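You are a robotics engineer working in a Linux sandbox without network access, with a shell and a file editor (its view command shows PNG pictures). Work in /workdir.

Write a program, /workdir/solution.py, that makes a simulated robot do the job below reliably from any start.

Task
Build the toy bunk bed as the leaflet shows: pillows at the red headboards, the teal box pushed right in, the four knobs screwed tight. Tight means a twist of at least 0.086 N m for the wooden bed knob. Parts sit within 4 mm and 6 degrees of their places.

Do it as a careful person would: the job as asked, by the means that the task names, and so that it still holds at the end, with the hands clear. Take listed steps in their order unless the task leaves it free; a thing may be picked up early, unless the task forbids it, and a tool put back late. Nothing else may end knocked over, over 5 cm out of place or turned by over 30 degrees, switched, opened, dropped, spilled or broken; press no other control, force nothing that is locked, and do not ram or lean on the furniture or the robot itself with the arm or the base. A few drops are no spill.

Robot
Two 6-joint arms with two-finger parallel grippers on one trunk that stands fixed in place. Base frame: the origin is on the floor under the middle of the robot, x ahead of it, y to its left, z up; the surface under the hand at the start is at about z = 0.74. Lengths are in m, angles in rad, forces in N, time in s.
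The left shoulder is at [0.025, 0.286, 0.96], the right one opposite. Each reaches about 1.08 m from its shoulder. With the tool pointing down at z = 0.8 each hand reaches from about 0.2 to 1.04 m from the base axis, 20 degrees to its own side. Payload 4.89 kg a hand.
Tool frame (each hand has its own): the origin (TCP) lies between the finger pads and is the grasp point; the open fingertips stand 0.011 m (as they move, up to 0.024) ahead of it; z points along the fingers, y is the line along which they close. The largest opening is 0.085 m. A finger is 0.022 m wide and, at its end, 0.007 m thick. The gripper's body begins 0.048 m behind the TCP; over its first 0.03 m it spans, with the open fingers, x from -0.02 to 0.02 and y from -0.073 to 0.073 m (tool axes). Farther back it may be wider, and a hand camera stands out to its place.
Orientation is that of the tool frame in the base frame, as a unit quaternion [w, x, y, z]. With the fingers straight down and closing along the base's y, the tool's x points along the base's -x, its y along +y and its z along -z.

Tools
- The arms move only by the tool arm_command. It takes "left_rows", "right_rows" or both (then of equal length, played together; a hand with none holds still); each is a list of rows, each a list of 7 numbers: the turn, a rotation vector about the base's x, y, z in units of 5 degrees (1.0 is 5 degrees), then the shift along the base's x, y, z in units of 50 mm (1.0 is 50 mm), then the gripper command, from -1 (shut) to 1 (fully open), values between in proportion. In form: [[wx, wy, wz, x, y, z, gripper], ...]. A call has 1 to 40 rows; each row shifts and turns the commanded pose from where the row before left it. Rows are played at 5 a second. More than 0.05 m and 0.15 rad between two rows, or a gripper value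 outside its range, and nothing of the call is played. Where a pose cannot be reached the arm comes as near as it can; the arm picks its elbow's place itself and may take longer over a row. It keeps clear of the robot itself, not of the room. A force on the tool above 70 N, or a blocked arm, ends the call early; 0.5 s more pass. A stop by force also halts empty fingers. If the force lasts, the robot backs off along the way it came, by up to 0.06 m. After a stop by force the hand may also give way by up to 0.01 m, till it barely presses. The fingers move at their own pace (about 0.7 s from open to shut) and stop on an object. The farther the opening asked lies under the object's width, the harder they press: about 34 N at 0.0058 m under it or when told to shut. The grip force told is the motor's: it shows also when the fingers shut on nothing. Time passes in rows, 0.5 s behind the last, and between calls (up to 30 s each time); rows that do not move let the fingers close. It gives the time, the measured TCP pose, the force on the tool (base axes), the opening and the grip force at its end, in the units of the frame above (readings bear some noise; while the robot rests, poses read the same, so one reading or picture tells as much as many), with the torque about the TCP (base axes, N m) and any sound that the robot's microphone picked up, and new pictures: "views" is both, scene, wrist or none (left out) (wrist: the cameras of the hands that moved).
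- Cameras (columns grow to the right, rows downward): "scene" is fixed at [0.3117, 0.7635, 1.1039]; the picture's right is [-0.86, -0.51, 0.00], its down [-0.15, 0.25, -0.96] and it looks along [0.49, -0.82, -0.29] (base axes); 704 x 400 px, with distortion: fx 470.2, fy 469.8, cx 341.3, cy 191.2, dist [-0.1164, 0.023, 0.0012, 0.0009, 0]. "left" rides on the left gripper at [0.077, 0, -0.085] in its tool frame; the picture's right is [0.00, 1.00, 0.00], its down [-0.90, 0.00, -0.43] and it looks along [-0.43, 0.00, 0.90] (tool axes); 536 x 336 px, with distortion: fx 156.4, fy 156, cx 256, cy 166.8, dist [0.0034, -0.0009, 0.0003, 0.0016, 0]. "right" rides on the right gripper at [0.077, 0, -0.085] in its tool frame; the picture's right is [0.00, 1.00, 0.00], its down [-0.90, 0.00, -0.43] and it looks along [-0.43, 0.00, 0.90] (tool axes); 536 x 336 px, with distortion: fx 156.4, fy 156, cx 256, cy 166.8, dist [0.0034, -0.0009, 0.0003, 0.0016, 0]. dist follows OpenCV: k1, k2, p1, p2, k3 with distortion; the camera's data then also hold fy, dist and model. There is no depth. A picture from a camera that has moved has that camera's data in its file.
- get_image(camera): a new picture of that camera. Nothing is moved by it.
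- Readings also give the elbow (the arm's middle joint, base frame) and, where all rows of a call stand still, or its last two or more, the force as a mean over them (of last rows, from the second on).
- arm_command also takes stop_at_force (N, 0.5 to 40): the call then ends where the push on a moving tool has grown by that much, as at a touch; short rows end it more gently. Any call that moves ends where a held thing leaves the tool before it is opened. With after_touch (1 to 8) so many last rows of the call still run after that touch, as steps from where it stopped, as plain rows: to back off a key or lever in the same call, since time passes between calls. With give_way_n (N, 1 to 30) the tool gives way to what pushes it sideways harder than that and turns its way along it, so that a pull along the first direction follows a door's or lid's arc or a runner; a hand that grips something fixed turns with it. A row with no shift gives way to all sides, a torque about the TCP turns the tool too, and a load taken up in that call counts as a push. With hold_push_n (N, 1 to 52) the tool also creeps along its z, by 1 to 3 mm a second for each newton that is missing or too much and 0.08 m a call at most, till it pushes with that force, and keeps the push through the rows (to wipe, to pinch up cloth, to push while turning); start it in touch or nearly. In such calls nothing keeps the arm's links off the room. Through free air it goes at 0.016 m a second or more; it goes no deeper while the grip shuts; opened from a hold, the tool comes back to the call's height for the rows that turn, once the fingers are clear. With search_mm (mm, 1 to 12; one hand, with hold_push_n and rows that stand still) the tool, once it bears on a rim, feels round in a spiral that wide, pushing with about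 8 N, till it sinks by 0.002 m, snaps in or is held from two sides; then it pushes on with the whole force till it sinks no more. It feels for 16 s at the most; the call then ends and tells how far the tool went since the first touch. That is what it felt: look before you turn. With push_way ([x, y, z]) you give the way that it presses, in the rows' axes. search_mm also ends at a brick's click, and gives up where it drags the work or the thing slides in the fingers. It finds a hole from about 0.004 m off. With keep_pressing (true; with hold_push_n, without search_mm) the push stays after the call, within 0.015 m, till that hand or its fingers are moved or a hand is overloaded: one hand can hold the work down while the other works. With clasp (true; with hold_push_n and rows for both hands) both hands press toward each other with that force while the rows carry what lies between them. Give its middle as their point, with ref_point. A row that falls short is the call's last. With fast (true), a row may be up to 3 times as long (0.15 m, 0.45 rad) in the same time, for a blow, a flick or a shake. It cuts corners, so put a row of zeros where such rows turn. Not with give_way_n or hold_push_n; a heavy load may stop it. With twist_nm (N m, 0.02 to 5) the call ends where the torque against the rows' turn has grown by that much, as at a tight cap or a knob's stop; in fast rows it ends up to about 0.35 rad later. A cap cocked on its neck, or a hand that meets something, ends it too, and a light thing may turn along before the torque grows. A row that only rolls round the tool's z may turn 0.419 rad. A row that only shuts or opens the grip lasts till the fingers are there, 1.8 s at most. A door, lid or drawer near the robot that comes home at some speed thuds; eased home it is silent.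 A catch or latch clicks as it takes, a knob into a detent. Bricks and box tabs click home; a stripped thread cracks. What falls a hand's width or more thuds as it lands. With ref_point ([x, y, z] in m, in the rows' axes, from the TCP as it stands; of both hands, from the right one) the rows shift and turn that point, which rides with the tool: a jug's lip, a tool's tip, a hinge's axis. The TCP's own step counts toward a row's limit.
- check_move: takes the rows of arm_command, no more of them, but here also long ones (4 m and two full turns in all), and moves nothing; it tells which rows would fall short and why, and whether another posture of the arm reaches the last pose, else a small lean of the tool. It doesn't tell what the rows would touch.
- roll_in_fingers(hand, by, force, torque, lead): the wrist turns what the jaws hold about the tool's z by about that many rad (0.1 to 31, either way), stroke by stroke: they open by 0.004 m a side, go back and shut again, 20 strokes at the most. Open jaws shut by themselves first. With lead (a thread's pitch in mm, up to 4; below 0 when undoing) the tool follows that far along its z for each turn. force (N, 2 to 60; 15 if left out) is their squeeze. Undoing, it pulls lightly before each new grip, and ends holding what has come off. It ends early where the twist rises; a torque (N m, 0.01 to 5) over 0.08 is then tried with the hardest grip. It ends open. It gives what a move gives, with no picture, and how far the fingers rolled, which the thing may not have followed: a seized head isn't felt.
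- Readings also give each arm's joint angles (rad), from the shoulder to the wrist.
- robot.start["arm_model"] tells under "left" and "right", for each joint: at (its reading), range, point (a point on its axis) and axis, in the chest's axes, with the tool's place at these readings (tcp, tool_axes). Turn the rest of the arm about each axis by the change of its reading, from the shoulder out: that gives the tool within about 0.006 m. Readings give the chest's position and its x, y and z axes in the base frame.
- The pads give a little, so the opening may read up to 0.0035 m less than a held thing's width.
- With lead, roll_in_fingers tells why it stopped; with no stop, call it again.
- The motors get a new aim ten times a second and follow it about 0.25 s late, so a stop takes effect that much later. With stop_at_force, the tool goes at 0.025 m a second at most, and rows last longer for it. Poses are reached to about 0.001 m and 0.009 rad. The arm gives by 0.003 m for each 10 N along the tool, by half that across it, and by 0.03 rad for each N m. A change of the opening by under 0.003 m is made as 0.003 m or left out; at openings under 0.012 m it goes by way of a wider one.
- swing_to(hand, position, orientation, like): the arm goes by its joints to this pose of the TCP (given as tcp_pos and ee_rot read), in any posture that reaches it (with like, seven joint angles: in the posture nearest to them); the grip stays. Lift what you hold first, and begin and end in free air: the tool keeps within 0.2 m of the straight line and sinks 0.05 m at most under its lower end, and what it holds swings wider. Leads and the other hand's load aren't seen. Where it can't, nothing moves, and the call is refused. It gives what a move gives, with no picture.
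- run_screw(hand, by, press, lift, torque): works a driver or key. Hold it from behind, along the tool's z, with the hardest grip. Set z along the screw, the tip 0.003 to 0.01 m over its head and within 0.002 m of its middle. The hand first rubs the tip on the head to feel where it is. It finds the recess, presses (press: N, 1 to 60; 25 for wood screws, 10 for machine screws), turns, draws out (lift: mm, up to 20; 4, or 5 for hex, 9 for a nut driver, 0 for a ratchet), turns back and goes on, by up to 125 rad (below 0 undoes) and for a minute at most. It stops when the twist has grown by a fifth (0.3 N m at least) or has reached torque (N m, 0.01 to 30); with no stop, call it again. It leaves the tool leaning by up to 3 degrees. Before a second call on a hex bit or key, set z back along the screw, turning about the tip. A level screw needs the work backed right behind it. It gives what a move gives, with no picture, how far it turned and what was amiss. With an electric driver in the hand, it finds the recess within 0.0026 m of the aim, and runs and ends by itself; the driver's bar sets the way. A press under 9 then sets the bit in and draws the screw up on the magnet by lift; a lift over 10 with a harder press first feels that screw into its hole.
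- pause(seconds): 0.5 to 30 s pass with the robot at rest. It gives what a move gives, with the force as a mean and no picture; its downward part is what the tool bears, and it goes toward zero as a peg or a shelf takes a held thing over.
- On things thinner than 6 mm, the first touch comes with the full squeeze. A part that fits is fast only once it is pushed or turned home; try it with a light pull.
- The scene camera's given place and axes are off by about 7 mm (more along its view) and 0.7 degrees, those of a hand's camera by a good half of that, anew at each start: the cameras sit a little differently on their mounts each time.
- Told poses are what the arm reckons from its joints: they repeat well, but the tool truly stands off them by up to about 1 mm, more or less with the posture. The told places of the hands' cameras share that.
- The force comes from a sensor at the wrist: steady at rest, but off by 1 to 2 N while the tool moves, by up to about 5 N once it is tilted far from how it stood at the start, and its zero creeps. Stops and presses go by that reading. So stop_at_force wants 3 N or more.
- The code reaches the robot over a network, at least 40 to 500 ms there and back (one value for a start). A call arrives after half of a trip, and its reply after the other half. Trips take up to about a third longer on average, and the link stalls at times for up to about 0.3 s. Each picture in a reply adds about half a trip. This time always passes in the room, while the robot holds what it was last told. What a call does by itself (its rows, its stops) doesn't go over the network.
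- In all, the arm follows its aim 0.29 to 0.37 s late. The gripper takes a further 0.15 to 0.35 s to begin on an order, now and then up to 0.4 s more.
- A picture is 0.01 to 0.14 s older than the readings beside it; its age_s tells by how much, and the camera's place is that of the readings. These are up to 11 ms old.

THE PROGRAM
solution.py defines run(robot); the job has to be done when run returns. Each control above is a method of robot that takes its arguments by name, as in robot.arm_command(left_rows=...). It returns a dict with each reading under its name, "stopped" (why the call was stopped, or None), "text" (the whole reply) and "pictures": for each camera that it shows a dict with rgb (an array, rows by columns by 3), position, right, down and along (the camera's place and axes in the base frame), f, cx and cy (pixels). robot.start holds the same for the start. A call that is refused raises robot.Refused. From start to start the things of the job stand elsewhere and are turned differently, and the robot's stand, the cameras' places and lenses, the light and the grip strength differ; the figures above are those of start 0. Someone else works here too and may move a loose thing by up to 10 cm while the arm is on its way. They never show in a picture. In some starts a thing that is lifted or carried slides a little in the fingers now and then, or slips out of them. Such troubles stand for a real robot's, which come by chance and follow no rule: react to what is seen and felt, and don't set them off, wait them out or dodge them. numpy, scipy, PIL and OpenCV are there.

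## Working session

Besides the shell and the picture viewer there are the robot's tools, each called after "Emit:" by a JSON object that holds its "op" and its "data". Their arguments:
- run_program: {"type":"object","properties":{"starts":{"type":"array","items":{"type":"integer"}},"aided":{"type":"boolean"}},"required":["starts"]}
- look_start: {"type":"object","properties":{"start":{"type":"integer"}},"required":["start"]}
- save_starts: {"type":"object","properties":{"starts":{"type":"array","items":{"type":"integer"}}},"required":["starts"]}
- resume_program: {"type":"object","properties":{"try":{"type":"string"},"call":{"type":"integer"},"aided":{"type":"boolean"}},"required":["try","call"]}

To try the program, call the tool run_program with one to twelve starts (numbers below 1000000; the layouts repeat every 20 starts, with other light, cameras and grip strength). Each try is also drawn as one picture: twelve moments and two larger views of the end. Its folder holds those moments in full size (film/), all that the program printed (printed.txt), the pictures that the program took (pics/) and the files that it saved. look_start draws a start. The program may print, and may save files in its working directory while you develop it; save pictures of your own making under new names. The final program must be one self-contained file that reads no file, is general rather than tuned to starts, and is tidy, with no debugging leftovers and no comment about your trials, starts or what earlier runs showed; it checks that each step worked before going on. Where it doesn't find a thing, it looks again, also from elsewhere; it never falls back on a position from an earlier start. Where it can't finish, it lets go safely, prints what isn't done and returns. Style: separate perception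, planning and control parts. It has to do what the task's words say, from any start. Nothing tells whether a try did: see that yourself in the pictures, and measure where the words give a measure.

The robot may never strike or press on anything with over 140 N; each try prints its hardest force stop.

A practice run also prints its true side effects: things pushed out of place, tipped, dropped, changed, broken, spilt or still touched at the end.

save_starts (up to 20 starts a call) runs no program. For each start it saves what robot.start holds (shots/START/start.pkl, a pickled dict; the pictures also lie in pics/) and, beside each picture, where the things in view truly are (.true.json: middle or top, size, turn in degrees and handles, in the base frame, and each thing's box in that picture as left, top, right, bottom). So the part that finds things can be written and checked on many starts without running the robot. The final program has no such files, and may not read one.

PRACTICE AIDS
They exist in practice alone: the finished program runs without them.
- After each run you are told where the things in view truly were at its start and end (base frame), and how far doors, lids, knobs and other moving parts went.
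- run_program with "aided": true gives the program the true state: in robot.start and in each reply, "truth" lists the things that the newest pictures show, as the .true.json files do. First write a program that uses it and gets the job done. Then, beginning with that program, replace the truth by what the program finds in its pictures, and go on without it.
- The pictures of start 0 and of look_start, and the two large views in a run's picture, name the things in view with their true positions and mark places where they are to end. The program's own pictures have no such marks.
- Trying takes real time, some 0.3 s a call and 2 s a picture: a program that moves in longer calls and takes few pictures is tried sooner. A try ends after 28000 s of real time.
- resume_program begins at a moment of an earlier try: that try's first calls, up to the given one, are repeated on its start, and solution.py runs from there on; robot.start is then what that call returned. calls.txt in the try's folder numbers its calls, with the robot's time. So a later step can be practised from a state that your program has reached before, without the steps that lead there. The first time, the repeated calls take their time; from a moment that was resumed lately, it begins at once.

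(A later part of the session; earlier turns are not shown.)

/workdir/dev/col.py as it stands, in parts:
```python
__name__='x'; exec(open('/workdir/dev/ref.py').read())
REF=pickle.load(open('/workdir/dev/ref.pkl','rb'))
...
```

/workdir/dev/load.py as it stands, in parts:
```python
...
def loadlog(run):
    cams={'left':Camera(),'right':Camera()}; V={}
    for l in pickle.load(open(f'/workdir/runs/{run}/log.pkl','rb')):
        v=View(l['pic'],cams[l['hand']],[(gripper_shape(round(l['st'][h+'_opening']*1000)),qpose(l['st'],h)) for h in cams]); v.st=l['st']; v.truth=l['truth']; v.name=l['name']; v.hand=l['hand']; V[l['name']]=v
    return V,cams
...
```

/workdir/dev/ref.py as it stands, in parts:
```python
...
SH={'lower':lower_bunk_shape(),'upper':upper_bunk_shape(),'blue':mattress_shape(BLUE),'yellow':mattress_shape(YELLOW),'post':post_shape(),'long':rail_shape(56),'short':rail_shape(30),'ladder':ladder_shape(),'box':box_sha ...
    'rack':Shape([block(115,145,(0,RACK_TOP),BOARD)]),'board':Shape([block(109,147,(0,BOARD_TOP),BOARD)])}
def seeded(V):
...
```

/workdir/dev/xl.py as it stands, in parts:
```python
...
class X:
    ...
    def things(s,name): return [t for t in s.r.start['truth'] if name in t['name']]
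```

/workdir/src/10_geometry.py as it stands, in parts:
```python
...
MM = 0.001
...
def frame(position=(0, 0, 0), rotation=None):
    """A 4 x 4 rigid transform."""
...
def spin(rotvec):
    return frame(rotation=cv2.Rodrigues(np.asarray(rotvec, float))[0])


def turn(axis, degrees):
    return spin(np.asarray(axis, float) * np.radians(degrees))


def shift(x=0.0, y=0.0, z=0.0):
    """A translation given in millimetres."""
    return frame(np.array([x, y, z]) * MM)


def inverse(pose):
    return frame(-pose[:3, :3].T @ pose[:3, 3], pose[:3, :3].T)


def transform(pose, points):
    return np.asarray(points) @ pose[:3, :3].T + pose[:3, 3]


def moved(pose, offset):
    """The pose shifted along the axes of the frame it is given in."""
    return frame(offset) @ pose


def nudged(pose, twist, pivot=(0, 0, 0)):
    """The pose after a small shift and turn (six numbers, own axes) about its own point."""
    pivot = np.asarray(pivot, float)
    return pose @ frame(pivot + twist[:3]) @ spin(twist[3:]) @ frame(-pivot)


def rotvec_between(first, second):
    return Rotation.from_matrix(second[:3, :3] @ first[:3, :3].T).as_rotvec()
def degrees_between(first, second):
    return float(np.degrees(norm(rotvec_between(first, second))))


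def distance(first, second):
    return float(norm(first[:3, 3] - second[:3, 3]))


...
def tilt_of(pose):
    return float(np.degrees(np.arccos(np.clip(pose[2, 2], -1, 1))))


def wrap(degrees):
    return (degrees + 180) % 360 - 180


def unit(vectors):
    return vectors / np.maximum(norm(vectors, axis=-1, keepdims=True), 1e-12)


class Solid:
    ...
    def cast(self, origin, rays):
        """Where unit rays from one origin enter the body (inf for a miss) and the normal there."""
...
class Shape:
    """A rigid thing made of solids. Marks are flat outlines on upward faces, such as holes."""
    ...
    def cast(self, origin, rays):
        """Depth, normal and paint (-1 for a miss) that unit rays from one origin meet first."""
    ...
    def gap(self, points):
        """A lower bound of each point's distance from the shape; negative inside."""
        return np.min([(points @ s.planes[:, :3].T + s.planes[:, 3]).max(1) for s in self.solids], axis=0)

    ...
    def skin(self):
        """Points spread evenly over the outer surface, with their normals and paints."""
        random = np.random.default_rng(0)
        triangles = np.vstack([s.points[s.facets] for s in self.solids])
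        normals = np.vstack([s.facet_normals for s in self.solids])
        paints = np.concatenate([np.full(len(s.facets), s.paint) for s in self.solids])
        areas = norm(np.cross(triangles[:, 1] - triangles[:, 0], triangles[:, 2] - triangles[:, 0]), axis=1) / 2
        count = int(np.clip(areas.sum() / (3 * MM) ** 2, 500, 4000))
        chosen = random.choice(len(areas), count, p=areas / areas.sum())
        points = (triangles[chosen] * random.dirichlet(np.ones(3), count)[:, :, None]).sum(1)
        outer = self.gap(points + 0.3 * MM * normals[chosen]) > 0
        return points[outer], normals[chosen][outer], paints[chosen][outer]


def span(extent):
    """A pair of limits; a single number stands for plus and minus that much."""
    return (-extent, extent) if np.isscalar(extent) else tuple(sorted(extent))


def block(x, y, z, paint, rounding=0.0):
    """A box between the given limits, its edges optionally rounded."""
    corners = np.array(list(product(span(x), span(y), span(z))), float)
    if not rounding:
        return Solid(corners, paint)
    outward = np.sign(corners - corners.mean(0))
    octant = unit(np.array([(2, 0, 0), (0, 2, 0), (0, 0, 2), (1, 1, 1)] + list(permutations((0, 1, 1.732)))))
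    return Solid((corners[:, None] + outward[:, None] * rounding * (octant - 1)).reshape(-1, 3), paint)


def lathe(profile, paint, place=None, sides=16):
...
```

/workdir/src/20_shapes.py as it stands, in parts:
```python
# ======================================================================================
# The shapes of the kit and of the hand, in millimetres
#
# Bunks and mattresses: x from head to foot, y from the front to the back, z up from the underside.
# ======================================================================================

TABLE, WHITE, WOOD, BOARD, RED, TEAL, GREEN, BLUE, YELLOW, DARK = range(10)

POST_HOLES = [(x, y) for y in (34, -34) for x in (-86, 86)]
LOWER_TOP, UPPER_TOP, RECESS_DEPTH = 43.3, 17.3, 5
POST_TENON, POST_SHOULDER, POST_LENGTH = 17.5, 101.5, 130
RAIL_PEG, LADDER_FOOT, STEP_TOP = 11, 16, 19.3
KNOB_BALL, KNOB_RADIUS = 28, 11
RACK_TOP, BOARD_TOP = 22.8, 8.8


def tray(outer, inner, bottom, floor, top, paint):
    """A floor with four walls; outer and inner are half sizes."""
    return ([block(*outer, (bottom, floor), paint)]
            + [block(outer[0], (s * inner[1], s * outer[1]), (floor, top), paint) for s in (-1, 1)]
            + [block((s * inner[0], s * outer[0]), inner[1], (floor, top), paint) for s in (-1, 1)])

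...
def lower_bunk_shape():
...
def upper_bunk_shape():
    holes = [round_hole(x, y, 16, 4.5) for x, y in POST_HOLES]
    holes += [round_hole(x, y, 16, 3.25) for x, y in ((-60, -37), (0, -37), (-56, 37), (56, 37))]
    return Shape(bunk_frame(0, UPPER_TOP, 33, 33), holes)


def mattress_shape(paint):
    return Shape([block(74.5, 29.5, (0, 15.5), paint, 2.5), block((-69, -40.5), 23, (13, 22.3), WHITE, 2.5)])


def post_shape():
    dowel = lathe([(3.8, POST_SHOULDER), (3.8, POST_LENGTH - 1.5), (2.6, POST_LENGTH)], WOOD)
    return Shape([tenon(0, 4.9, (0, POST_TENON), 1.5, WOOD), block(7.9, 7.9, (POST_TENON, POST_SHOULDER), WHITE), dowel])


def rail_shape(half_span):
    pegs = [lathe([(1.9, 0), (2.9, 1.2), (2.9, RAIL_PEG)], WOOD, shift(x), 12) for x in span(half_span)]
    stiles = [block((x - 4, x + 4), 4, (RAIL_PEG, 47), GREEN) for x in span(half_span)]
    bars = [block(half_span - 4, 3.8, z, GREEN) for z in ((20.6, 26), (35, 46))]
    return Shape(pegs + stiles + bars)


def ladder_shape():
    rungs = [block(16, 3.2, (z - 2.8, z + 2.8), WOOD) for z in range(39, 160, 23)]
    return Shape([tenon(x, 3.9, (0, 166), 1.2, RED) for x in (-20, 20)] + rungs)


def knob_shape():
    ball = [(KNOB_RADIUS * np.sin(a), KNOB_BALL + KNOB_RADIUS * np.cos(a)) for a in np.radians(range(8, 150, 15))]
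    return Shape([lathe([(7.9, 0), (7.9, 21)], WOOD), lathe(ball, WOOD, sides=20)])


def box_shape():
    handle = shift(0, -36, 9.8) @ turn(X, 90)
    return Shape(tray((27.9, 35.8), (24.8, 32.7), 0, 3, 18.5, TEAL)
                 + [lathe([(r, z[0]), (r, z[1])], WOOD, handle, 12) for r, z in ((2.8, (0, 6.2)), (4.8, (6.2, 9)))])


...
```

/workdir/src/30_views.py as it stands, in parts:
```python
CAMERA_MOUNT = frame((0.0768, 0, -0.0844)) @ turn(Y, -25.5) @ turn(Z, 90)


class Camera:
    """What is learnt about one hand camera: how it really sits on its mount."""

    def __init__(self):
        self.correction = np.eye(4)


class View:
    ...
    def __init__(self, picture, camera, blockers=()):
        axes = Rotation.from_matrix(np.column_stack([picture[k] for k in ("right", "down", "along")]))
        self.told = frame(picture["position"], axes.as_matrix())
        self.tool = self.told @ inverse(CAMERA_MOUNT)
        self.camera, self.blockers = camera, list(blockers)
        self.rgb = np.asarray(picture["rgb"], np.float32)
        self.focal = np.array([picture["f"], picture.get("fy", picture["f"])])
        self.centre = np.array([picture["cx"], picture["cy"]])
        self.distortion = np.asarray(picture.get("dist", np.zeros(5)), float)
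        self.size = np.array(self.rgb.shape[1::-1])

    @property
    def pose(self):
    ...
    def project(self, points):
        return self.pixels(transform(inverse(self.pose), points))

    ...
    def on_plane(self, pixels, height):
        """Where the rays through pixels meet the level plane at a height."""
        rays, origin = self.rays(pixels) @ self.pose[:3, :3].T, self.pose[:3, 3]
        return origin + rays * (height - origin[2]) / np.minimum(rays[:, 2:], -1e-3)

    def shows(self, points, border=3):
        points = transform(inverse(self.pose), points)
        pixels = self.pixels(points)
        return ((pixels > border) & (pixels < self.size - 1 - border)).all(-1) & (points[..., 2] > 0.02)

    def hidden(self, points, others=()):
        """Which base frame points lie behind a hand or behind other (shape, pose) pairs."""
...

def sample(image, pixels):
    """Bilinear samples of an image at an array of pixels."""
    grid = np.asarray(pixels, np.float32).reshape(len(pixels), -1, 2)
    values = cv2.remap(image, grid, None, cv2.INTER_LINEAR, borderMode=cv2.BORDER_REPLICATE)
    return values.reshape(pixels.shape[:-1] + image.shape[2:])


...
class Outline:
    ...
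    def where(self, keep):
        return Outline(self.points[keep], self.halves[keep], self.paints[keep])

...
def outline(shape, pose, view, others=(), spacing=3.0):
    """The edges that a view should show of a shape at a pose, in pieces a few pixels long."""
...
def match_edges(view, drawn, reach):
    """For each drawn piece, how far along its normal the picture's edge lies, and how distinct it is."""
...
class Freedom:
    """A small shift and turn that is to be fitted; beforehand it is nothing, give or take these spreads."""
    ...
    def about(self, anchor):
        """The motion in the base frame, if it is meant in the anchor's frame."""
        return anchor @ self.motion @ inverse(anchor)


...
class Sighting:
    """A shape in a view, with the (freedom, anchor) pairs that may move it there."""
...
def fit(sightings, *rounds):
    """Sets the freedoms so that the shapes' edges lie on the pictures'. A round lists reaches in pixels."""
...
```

```bash
cd /workdir && python3 - <<'E'
s=open('src/10_geometry.py').read()
s=s.replace('''def nudged(pose, twist, pivot=(0, 0, 0)):
    """The pose after a small shift and turn (six numbers, own axes) about its own point."""
    pivot = np.asarray(pivot, float)
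    return pose @ frame(pivot + twist[:3]) @ spin(twist[3:]) @ frame(-pivot)


''','''def raised(pose, height):
    return moved(pose, height * Z)


''')
s=s.replace('''        return points[outer], normals[chosen][outer], paints[chosen][outer]
''','''        return points[outer], normals[chosen][outer], paints[chosen][outer]

    def bottom(self, pose):
        return transform(pose, self.corners)[:, 2].min()

    def top(self, pose):
        return transform(pose, self.corners)[:, 2].max()

    def settled(self, down):
        """The pose in which the shape rests on the plane z = 0 with about that side down, its middle over the origin."""
        planes = ConvexHull(self.corners).equations
        centre = self.skin[0].mean(0)
        feet = centre - planes[:, :3] * (planes[:, :3] @ centre + planes[:, 3])[:, None]
        steady = planes[(feet @ planes[:, :3].T + planes[:, 3]).max(1) < 1e-6, :3]
        rotation = Rotation.align_vectors([-Z], [steady[(steady @ down).argmax()]])[0].as_matrix()
        pose = frame(-rotation @ self.middle, rotation)
        return raised(pose, -self.bottom(pose))
''')
open('src/10_geometry.py','w').write(s)
s=open('src/20_shapes.py').read()
s=s.replace("RACK_TOP, BOARD_TOP = 22.8, 8.8\n","")
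open('src/20_shapes.py','w').write(s)
s=open('dev/ref.py').read()
s=s.replace("(0,RACK_TOP)","(0,23)").replace("109,147,(0,BOARD_TOP)","109.5,145,(0,9)")
open('dev/ref.py','w').write(s)

s=open('src/30_views.py').read()
s=s.replace('''CAMERA_MOUNT = frame((0.0768, 0, -0.0844)) @ turn(Y, -25.5) @ turn(Z, 90)
''','''# ======================================================================================
# Perception: pictures
# ======================================================================================

TABLE_HEIGHT = 0.74
CAMERA_MOUNT = frame((0.0768, 0, -0.0844)) @ turn(Y, -25.5) @ turn(Z, 90)

# Redness, blueness and brightness of each paint against the table (logarithms), and their spreads.
PAINT_LOOKS = {
    TABLE: ((0.0, 0.0, -0.1), (0.03, 0.03, 0.25)),
    WHITE: ((0.18, 0.02, 0.25), (0.035, 0.035, 0.33)),
    WOOD: ((0.355, -0.19, -0.05), (0.04, 0.046, 0.3)),
    BOARD: ((0.265, -0.118, 0.2), (0.03, 0.03, 0.25)),
    RED: ((0.88, 0.02, -0.4), (0.16, 0.07, 0.3)),
    TEAL: ((-0.57, 0.18, -0.45), (0.22, 0.06, 0.3)),
    GREEN: ((-0.26, -0.33, -0.3), (0.09, 0.07, 0.28)),
    BLUE: ((-0.11, 0.37, -0.15), (0.055, 0.05, 0.3)),
    YELLOW: ((0.34, -0.52, -0.05), (0.035, 0.11, 0.25)),
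    DARK: ((0.16, 0.19, -1.15), (0.08, 0.09, 0.35)),
}
''')
s=s.replace('''    """What is learnt about one hand camera: how it really sits on its mount."""

    def __init__(self):
        self.correction = np.eye(4)
''','''    """What is learnt about one hand camera: how it really sits on its mount, and how it shows the table."""

    def __init__(self):
        self.correction = np.eye(4)
        self.table_colour = np.array([125.0, 148.0, 122.0])
''')
s=s.replace('''        self.size = np.array(self.rgb.shape[1::-1])
''','''        self.size = np.array(self.rgb.shape[1::-1])
        self.table_colour = camera.table_colour = self.measure_table_colour()
''')
s=s.replace('''

def sample(image, pixels):''','''
    def measure_table_colour(self):
        pixels = np.mgrid[0:self.size[0]:6, 0:self.size[1]:6].reshape(2, -1).T
        colours = self.rgb[pixels[:, 1], pixels[:, 0]]
        shares = colours[:, ::2] / (colours[:, 1:2] + 1)
        near = norm(self.on_plane(pixels, TABLE_HEIGHT) - self.pose[:3, 3], axis=1) < 0.6
        green = near & (colours[:, 1] > 60) & ((shares > 0.66) & (shares < 0.93)).all(1)
        return np.median(colours[green], axis=0) if green.sum() > 150 else self.camera.table_colour

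    @cached_property
    def paints(self):
        """For each paint, a picture of how likely each pixel is to show it."""
        red, green, blue = np.log(cv2.GaussianBlur(self.rgb, (3, 3), 0.6) / self.table_colour + 0.1, dtype="f4").T
        brightness = (red + green + blue) / 3
        looks = (red - green, blue - green - 0.15 * brightness, brightness)
        odds = np.empty((len(PAINT_LOOKS), *self.rgb.shape[:2]), np.float32)
        for paint, (means, spreads) in PAINT_LOOKS.items():
            misfit = sum(((look - mean) / spread) ** 2 for look, mean, spread in zip(looks, means, spreads))
            odds[paint] = (1 + misfit.T / 8) ** -5.5 / np.prod(spreads)
        return odds / (odds.sum(0) + np.float32(0.1))

    def fill(self, image, points, value):
        """Paints the silhouette of a convex body with these corners."""
        points = transform(inverse(self.pose), points)
        points = points[points[:, 2] > 0.01]
        if len(points) > 2:
            fill_hull(image, self.pixels(points), value)


def fill_hull(image, pixels, value):
    cv2.fillConvexPoly(image, cv2.convexHull(np.round(pixels * 16).astype(np.int32)), float(value), shift=4)


def sample(image, pixels):''')
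s+='''

def likeness(shape, pose, views, others=()):
    """From 0 to 1, how well the views show the shape at that pose, by its edges and by its paints."""
    points, normals, paints = (values[:400] for values in shape.skin)
    edges, colours = np.array([0.0, 2.0]), np.zeros((2, len(PAINT_LOOKS)))
    for view in views:
        pieces = outline(shape, pose, view, others)
        pieces = pieces.where(pieces.paints[:, 0] != pieces.paints[:, 1])
        if len(pieces.points) < 3:
            continue
        drawn = pieces.drawn(pose, view)
        miss, weight = match_edges(view, drawn, 2.5)
        lengths = np.minimum(norm(drawn[1], axis=1), 3)
        edges += (lengths * np.sqrt(weight) * np.exp(-0.5 * (miss / 0.7) ** 2)).sum(), lengths.sum()
        eye, spots = transform(inverse(pose), view.pose[:3, 3]), transform(pose, points)
        rays = unit(points - eye)
        in_front = shape.cast(eye, rays)[0] > norm(points - eye, axis=1) - 0.5 * MM
        area = np.maximum(-(normals * rays).sum(1), 0) * (in_front & view.shows(spots) & ~view.hidden(spots, others))
        column, row = np.clip(np.round(view.project(spots)), 0, view.size - 1).astype(int).T
        for total, values in zip(colours, (area * np.sqrt(view.paints[paints, row, column]), area)):
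            np.add.at(total, paints, values)
    importance = np.sqrt(colours[1])
    likeness.parts = edges[0] / edges[1], (colours[0] / np.maximum(importance, 1e-9)).sum() / (importance.sum() + 1e-9)
    return float(np.prod(likeness.parts))
'''
open('src/30_views.py','w').write(s)
E
cat > src/25_kit.py <<'E'
# ======================================================================================
# The kit and its leaflet
# ======================================================================================

@dataclass
class Pinch:
    """A place where the fingers can take a part, in millimetres."""
    point: tuple
    axis: np.ndarray        # the fingers close along it
    width: float
    bite: float             # how far the fingertips reach past the point


@dataclass(eq=False)
class Kind:
    name: str
    shape: Shape
    pinches: list           # the best comes first
    turns: int = 1          # it looks the same so many times in a turn about its z
    peg: float = 0.0        # how many millimetres of its foot stand in a hole

    @property
    def round(self):
        return self.turns > 4

    @cached_property
    def symmetries(self):
        return [turn(Z, 360 * k / self.turns) for k in range(self.turns)]

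    @cached_property
    def rests(self):
        """The ways in which it can rest on a level surface, upright first."""
        sides = {1: (X, Y, -X, -Y), 2: (X, Y)}.get(self.turns, (X,))
        return [self.shape.settled(down) for down in (-Z, *sides, Z)]


def rail_kind(name, half_span):
    ends = span(half_span - 16)
    pinches = [Pinch((x, 0, 40.5), Y, 8, 7.5) for x in (0, *ends)] + [Pinch((x, 0, 33.3), Z, 25.5, 6) for x in ends]
    if half_span < 35:
        pinches.append(Pinch((0, 0, 39), X, 2 * half_span + 8, 6))
    return Kind(name, rail_shape(half_span), pinches, turns=2, peg=RAIL_PEG)


def mattress_kind(name, paint):
    pinches = [Pinch((x, 0, 12), Y, 59, 3) for x in (0, 58, -58)]
    pinches += [Pinch((x, y, 7.75), Z, 15.5, 8) for x, y in ((0, -18), (0, 18), (58, 0))]
    return Kind(name, mattress_shape(paint), pinches)


LOWER_BUNK = Kind("lower bunk", lower_bunk_shape(), [
    Pinch((-86, 0, 62), X, 8, 12), Pinch((86, 0, 53), X, 8, 6.5), *(Pinch((x, y, 9), Y, 18, 8) for x, y in POST_HOLES)])
UPPER_BUNK = Kind("upper bunk", upper_bunk_shape(), [
    *(Pinch((x, 0, 26.5), X, 8, 6.5) for x in (-86, 86)), *(Pinch((0, y, 8.65), Z, 17.5, 7) for y in (-37, 37))])
BOX = Kind("teal box", box_shape(), [Pinch((0, y, 11), X, 56, 6) for y in (-20, 0, 20)])
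BLUE_MATTRESS, YELLOW_MATTRESS = mattress_kind("blue mattress", BLUE), mattress_kind("yellow mattress", YELLOW)
POST = Kind("post", post_shape(), [Pinch((0, 0, z), axis, 16, 10) for z in (92, 70) for axis in (X, Y)],
            turns=4, peg=POST_TENON)
KNOB = Kind("knob", knob_shape(), [Pinch((0, 0, KNOB_BALL), turn(Z, a)[:3, 1], 22, 8.5) for a in range(0, 180, 30)],
            turns=12)
LONG_RAIL, SHORT_RAIL = rail_kind("long rail", 56), rail_kind("short rail", 30)
LADDER = Kind("ladder", ladder_shape(), [Pinch((0, 0, 154), Y, 6.5, 6), Pinch((0, 0, 152), X, 48, 6),
                                         Pinch((0, 0, 115), X, 48, 6)], turns=2, peg=LADDER_FOOT)
RACK = Kind("drilled board", Shape([block(115, 145, (0, 23), BOARD)]), [], turns=2)
PLAIN_BOARD = Kind("plain board", Shape([block(109.5, 145, (0, 9), BOARD)]), [], turns=2)


@dataclass(eq=False)
class Step:
    """One part's place in the bed."""
    name: str
    kind: Kind
    base: Kind              # the part that takes it
    seat: np.ndarray        # its pose in that part's frame
    depth: float            # how many millimetres it goes in


CORNERS = ["back head", "back foot", "front head", "front foot"]
LEAFLET = [
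    Step("teal box", BOX, LOWER_BUNK, shift(-40, -6.5), 0),
    Step("blue mattress", BLUE_MATTRESS, LOWER_BUNK, shift(z=38.3), 5.5),
    *(Step(f"{corner} post", POST, LOWER_BUNK, shift(x, y, 26), 18) for corner, (x, y) in zip(CORNERS, POST_HOLES)),
    Step("upper bunk", UPPER_BUNK, LOWER_BUNK, shift(z=128), 28),
    *(Step(f"{corner} knob", KNOB, UPPER_BUNK, shift(x, y, 17.5), 10.5) for corner, (x, y) in zip(CORNERS, POST_HOLES)),
    Step("yellow mattress", YELLOW_MATTRESS, UPPER_BUNK, shift(z=12.3), 5.5),
    Step("long rail", LONG_RAIL, UPPER_BUNK, shift(0, 37, 6.7), 11),
    Step("short rail", SHORT_RAIL, UPPER_BUNK, shift(-30, -37, 6.7), 11),
    Step("ladder", LADDER, LOWER_BUNK, shift(46, -51, 4), 16),
]
E
cat > src/40_scene.py <<'E'
# ======================================================================================
# Perception: the things on the table
# ======================================================================================

CELL = 0.004
MAP_ORIGIN, MAP_SIZE = np.array([0.1, -0.7]), np.array([270, 370])     # columns run along x, rows along y
SEEN = 0.42                 # the likeness from which a thing counts as seen


def cells(points):
    return (np.asarray(points)[..., :2] - MAP_ORIGIN) / CELL


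def read_map(chart, points):
    index = np.clip(np.round(cells(points)), 0, MAP_SIZE - 1).astype(int)
    return chart[index[..., 1], index[..., 0]]


def blank_map():
    return np.zeros(MAP_SIZE[::-1], np.float32)


def disc(radius):
    return cv2.getStructuringElement(cv2.MORPH_ELLIPSE, (2 * round(radius / CELL) + 1,) * 2)


def lay_flat(view, image, height):
    """A picture laid on the map of the level plane at a height."""
    to_camera = inverse(view.pose)
    plane = np.column_stack([to_camera[:3, :2] * CELL, transform(to_camera, (*MAP_ORIGIN, height))])
    lens = np.array([[view.focal[0], 0, view.centre[0]], [0, view.focal[1], view.centre[1]], [0, 0, 1]])
    flat = cv2.warpPerspective(image, lens @ plane, MAP_SIZE, flags=cv2.INTER_LINEAR | cv2.WARP_INVERSE_MAP)
    ahead = plane[2, 0] * np.arange(MAP_SIZE[0]) > -plane[2, 2] - plane[2, 1] * np.arange(MAP_SIZE[1])[:, None]
    return flat * ahead


@dataclass(eq=False)
class Thing:
    kind: Kind
    pose: np.ndarray
    base: "Thing" = None    # the part of the bed that it is fitted to

    @property
    def shape(self):
        return self.kind.shape

    @property
    def middle(self):
        return transform(self.pose, self.shape.middle)


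class Evidence:
    """Level slices through the room that tell where views show paint which no known thing accounts for."""

    def __init__(self, views, things):
        self.views, self.slices = views, {}
        self.covers, self.explained = [], []
        bodies = [(transform(thing.pose, solid.points), solid.paint) for thing in things for solid in thing.shape.solids]
        for view in views:
            cover, explained = np.zeros(view.rgb.shape[:2], np.float32), np.zeros(view.paints.shape, np.uint8)
            for points, paint in sorted(bodies, key=lambda body: body[0][:, 2].max()):
                view.fill(cover, points, points[:, 2].max())
                view.fill(explained[paint], points, 1)
            for shape, pose in view.blockers:
                for solid in shape.solids:
                    view.fill(cover, transform(pose, solid.points), np.inf)
            self.covers.append(cover)
            self.explained.append(explained)

    def slice(self, paint, height):
        height = round(height / 0.006) * 0.006
        if (paint, height) not in self.slices:
            total, count = blank_map(), blank_map() + 0.3
            for view, cover, explained in zip(self.views, self.covers, self.explained):
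                open_to_view = (cover < height + 0.006).astype(np.float32)
                fresh = view.paints[paint] * (1 - np.float32(0.8) * explained[paint])
                total += lay_flat(view, fresh * open_to_view, height)
                count += lay_flat(view, open_to_view, height)
            self.slices[paint, height] = (total / count) ** 2
        return self.slices[paint, height]

    def guesses(self, kind, rest, level, region, count):
        """The likeliest (score, pose) pairs for a kind that rests in one way at a height, in a region of the map."""
        points, paints, weights = template(kind.shape, rest)
        reach = int(norm(points[:, :2], axis=1).max() / CELL) + 2
        left, top, width, height = cv2.boundingRect(region)
        layers = [np.pad(self.slice(paint, level + z), reach)[top:, left:][:height + 2 * reach, :width + 2 * reach]
                  * np.float32(weight) for paint, z, weight in zip(paints, points[:, 2], weights)]
        sweep = 360 / (kind.turns if abs(rest[2, 2]) > 0.9 else 1)
        yaws = np.linspace(0, sweep, int(np.ceil(sweep / np.clip(100 / reach, 6, 30))), endpoint=False)
        scores = np.zeros((len(yaws), height, width), np.float32)
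        for score, yaw in zip(scores, yaws):
            offsets = np.round(transform(turn(Z, yaw), points)[:, :2] / CELL).astype(int) + reach
            for layer, (column, row) in zip(layers, offsets):
                score += layer[row:row + height, column:column + width]
        scores *= region[top:top + height, left:left + width]
        found, apart = [], max(reach // 2, 4)
        for _ in range(count):
            index, row, column = best = np.unravel_index(scores.argmax(), scores.shape)
            place = frame((*(MAP_ORIGIN + CELL * np.array([left + column, top + row])), level))
            found.append((scores[best], place @ turn(Z, yaws[index]) @ rest))
            alike = np.abs(wrap(yaws - yaws[index])) < 85
            scores[alike, max(row - apart, 0):row + apart + 1, max(column - apart, 0):column + apart + 1] = 0
        return found


def template(shape, rest):
    """Weighted points that should show a paint, and points around them that should not."""
    points, normals, paints = shape.skin
    points, normals = transform(rest, points), normals @ rest[:3, :3].T
    showing = (normals[:, 2] > -0.1) & (points[:, 2] > 0.002)
    kinds, areas = np.unique(paints[showing], return_counts=True)
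    rows = []
    for paint, share in zip(kinds, np.sqrt(areas) / np.sqrt(areas).sum()):
        own = showing & (paints == paint)
        inside = (points - 0.002 * normals)[own][:int(10 + 30 * share)]
        around = (points + 0.007 * normals)[own & (normals[:, 2] < 0.6)]
        around = around[shape.gap(transform(inverse(rest), around)) > 0.005][:int(8 + 24 * share)]
        rows += [(point, paint, share / len(inside)) for point in inside]
        rows += [(point, paint, -0.8 * share / len(around)) for point in around]
    return [np.array(column) for column in zip(*rows)]


class Scene:
    """What is known about the things on the table."""

    def __init__(self):
        self.things = []
        self.table_votes = blank_map()

    def of_kind(self, kind):
        return [thing for thing in self.things if thing.kind is kind]

    def bodies(self, *but):
        return [(thing.shape, thing.pose) for thing in self.things if thing not in but]

    def move(self, thing, pose):
        """Notes a thing's new pose; what is fitted to it goes along."""
        for rider in self.things:
            if rider.base is thing:
                self.move(rider, pose @ inverse(thing.pose) @ rider.pose)
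        thing.pose = pose

    def heights(self, *but):
        """A map of the height of the known things."""
        chart = blank_map() + TABLE_HEIGHT
        solids = [transform(pose, solid.points) for shape, pose in self.bodies(*but) for solid in shape.solids]
        for points in sorted(solids, key=lambda corners: corners[:, 2].max()):
            fill_hull(chart, cells(points), points[:, 2].max())
        return chart

    def note_table(self, views):
        """Notes where the table shows, or is covered by known things only."""
        for view in views:
            bare = (lay_flat(view, view.paints[TABLE], TABLE_HEIGHT) > 0.6).astype(np.uint8)
            self.table_votes += cv2.morphologyEx(bare, cv2.MORPH_OPEN, disc(0.004))
        self.table_votes += 2 * (self.heights() > TABLE_HEIGHT + MM)

    def unknown(self):
        """A map of how far each place lies inside what isn't known to be table: the leaflet, other furniture."""
        known = cv2.morphologyEx((self.table_votes >= 2).astype(np.uint8), cv2.MORPH_CLOSE, disc(0.016))
        known = cv2.morphologyEx(known, cv2.MORPH_OPEN, disc(0.024))
        return CELL * cv2.distanceTransform(1 - known, cv2.DIST_L2, 5)

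    def search(self, kind, views, count=1, near=None, upright=True):
        """Looks for up to that many more things of a kind, upright or else toppled, and notes them."""
        evidence, heights = Evidence(views, self.things), np.round((self.heights() - TABLE_HEIGHT) / MM)
        wanted = np.ones(heights.shape, np.uint8)
        if near is not None:
            wanted = cv2.circle(0 * wanted, cells(near).astype(int), round(0.2 / CELL), 1, -1)
        rests = [raised(kind.rests[0], -kind.peg * MM)] if upright else kind.rests[0 if kind.peg else 1:]
        guesses = []
        for level, area in zip(*np.unique(heights, return_counts=True)):
            region = cv2.dilate((heights == level).astype(np.uint8), disc(0.008)) & wanted
            if area * CELL ** 2 > 0.003 and region.any() and (kind.pinches or level == 0):
                for rest in rests:
                    guesses += evidence.guesses(kind, rest, TABLE_HEIGHT + level * MM, region, count + 2)
        guesses = sorted(guesses, key=lambda guess: -guess[0])[:2 * count + 4]
        fits = [self.fitted(kind, pose, views, (8, 8, 3), (2, 2, 8)) for score, pose in guesses
                if score > max(0.06, 0.4 * guesses[0][0])]
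        if getattr(self, "debug", 0): print("   ", kind.name, [round(float(g[0]), 2) for g in guesses], [round(f[0], 2) for f in fits])
        found = []
        for match, pose in sorted(fits, key=lambda pair: -pair[0]):
            if match > SEEN and len(found) < count and not self.occupied(kind.shape, pose):
                found.append(Thing(kind, pose))
                self.things.append(found[-1])
        return found

    def occupied(self, shape, pose):
        """Whether a shape at that pose would lie largely inside a known part."""
        points = transform(pose, (shape.skin[0] - 2 * MM * shape.skin[1])[:200])
        return any((body.gap(transform(inverse(place), points)) < 0).mean() > 0.3 for body, place in self.bodies())

    def fitted(self, kind, pose, views, mm, degrees, *but):
        """The likeness and the pose after fitting a guess to the nearest views."""
        middle, others = transform(pose, kind.shape.middle), self.bodies(*but)
        views = sorted((view for view in views if view.shows(middle)), key=lambda v: norm(v.pose[:3, 3] - middle))[:4]
        freedom = Freedom(mm, degrees)
        sightings = [Sighting(kind.shape, pose, view, others, [(freedom, frame(middle))]) for view in views]
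        fit(sightings, (4, 3, 2), (2, 1.5))
        pose = freedom.about(frame(middle)) @ pose
        return likeness(kind.shape, pose, views, others), pose

    def calibrate(self, views, *rounds):
        """Fits how the cameras sit on the hands, together with the poses of all things."""
        mounts = {view.camera: Freedom((4, 4, 8), 0.6) for view in views}
        freedoms = {thing: Freedom((6, 6, 0.3), (0.1, 0.1, 4)) for thing in self.things}
        fit([Sighting(thing.shape, thing.pose, view, self.bodies(thing),
                      [(freedom, frame(thing.middle)), (mounts[view.camera], view.pose)])
             for thing, freedom in freedoms.items() for view in views], *rounds)
        for thing, freedom in freedoms.items():
            thing.pose = freedom.about(frame(thing.middle)) @ thing.pose
        for camera, mount in mounts.items():
            camera.correction = camera.correction @ inverse(mount.motion)
E
cat > dev/t2.py <<'E'
__name__='x'; exec(open('/workdir/dev/ref.py').read())
REF=pickle.load(open('/workdir/dev/ref.pkl','rb'))
KN={'lower':LOWER_BUNK,'rack':RACK,'board':PLAIN_BOARD,'upper':UPPER_BUNK,'blue':BLUE_MATTRESS,'yellow':YELLOW_MATTRESS,'box':BOX,'ladder':LADDER,'long':LONG_RAIL,'short':SHORT_RAIL,'post':POST,'knob':KNOB}
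def err(t,th):
    c=[p for m,p in th if KN[m] is t.kind]; p=min(c,key=lambda p:distance(p,t.pose))
    return round(norm(transform(p,t.shape.middle)-t.middle)*1000,1),round(tilt_of(t.pose) if t.kind.round else min(degrees_between(p@s,t.pose) for s in t.kind.symmetries),1)
for n in map(int,sys.argv[1:]):
    V,cams=loadlog(f'019_start{n}'); V=list(V.values()); th,cc=REF[n]
    for k in cams: cams[k].correction=cc[k]
    sc=Scene(); sc.debug=1; print(n)
    for k,kind in KN.items():
        t=time.process_time(); f=sc.search(kind,V[4:12],4 if k in('post','knob') else 1); print('      ',round(time.process_time()-t,1),'s',*['%s/%s'%err(x,th) for x in f])
E
OMP_NUM_THREADS=1 python3 dev/t2.py 20 24
```

```text
Traceback (most recent call last):
  File "/workdir/dev/t2.py", line 1, in <module>
    __name__='x'; exec(open('/workdir/dev/ref.py').read())
                  ~~~~^^^^^^^^^^^^^^^^^^^^^^^^^^^^^^^^^^^^
  File "<string>", line 1, in <module>
  File "<string>", line 3, in <module>
  File "src/40_scene.py", line 37, in <module>
    @dataclass(eq=False)
     ~~~~~~~~~^^^^^^^^^^
AttributeError: 'NoneType' object has no attribute '__dict__'. Did you mean: '__dir__'?
```

```bash
cd /workdir && python3 - <<'E'
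s=open('src/40_scene.py').read()
s=s.replace('''@dataclass(eq=False)
class Thing:
    kind: Kind
    pose: np.ndarray
    base: "Thing" = None    # the part of the bed that it is fitted to

    @property
    def shape(self):
        return self.kind.shape
''','''class Thing:
    def __init__(self, kind, pose):
        self.kind, self.shape, self.pose = kind, kind.shape, pose
        self.base = None        # the part of the bed that it is fitted to
''')
open('src/40_scene.py','w').write(s)
E
OMP_NUM_THREADS=1 python3 dev/t2.py 20 24
```

```text
20
    lower bunk [0.37, 0.3, 0.27] [0.7, 0.31, 0.29]
       1.0 s 0.1/0.3
    drilled board [0.5, 0.48, 0.35] [0.63, 0.24, 0.09]
       0.3 s 0.1/0.1
    plain board [0.42, 0.41, 0.29] [0.07, 0.12, 0.07]
       0.3 s
    upper bunk [0.47, 0.4, 0.39, 0.19, 0.17, 0.16] [0.62, 0.09, 0.31, 0.08]
       1.2 s 11.8/3.0
    blue mattress [0.51, 0.44, 0.32, 0.14, 0.13, 0.12] [0.72, 0.38, 0.13]
       0.8 s 0.9/1.8
    yellow mattress [0.5, 0.39, 0.33, 0.25, 0.21, 0.18] [0.46, 0.42, 0.13, 0.27, 0.16]
       1.0 s 13.3/0.9
    teal box [0.41, 0.39, 0.35, 0.07, 0.06, 0.06] [0.51, 0.58, 0.3]
       0.8 s
    ladder [0.54, 0.29, 0.27, 0.18, 0.17, 0.12] [0.64, 0.18, 0.23]
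       1.2 s 1.1/0.2
    long rail [0.66, 0.45, 0.41, 0.2, 0.17, 0.1] [0.82, 0.3, 0.38]
       0.5 s 2.0/0.9
    short rail [0.74, 0.49, 0.33, 0.18, 0.08, 0.06] [0.78, 0.27, 0.28]
       0.5 s 0.9/0.8
    post [0.45, 0.44, 0.43, 0.43, 0.33, 0.32, 0.31, 0.31, 0.31, 0.31, 0.2, 0.19] [0.44, 0.32, 0.55, 0.48, 0.25, 0.24, 0.26, 0.2, 0.28, 0.1, 0.24, 0.03]
       1.0 s 0.3/0.1 0.7/0.5 1.2/35.8
    knob [0.74, 0.67, 0.66, 0.62, 0.13, 0.12, 0.11, 0.11, 0.1, 0.1, 0.08, 0.06] [0.77, 0.76, 0.76, 0.75]
       0.5 s 0.1/0.4 0.4/0.3 0.3/0.2 0.4/0.4
24
    lower bunk [0.41, 0.26, 0.25] [0.7, 0.38, 0.13]
       1.0 s 0.4/0.2
    drilled board [0.45, 0.44, 0.34] [0.21, 0.16, 0.1]
       0.3 s
    plain board [0.47, 0.46, 0.38] [0.24, 0.28, 0.07]
       0.3 s
    upper bunk [0.56, 0.45, 0.38, 0.18, 0.15, 0.13] [0.73, 0.42, 0.21]
       1.0 s 0.2/0.7
    blue mattress [0.53, 0.36, 0.33, 0.13, 0.12, 0.1] [0.71, 0.2, 0.37]
       0.7 s 0.7/0.3
    yellow mattress [0.51, 0.41, 0.32, 0.18, 0.18, 0.17] [0.56, 0.31, 0.13]
       0.8 s 2.3/1.0
    teal box [0.3, 0.29, 0.29, 0.04, 0.04, 0.04] [0.32, 0.56, 0.31]
       0.8 s 17.7/1.0
    ladder [0.26, 0.21, 0.2, 0.02, 0.02, 0.02] [0.48, 0.14, 0.18]
       1.2 s 23.7/0.3
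    long rail [0.56, 0.4, 0.36, 0.0, 0.0, 0.0] [0.58, 0.31, 0.32]
       0.6 s 22.6/0.4
    short rail [0.45, 0.28, 0.27, 0.0, 0.0, 0.0] [0.5, 0.27, 0.21]
       0.5 s 21.3/0.4
    post [0.46, 0.44, 0.43, 0.41, 0.34, 0.31, 0.13, 0.05, 0.05, 0.04, 0.03, 0.03] [0.36, 0.34, 0.28, 0.35, 0.26, 0.31]
       0.9 s
    knob [0.43, 0.43, 0.4, 0.39, 0.16, 0.16, 0.11, 0.1, 0.09, 0.07, 0.07, 0.06] [0.36, 0.26, 0.35, 0.32]
       0.5 s
```

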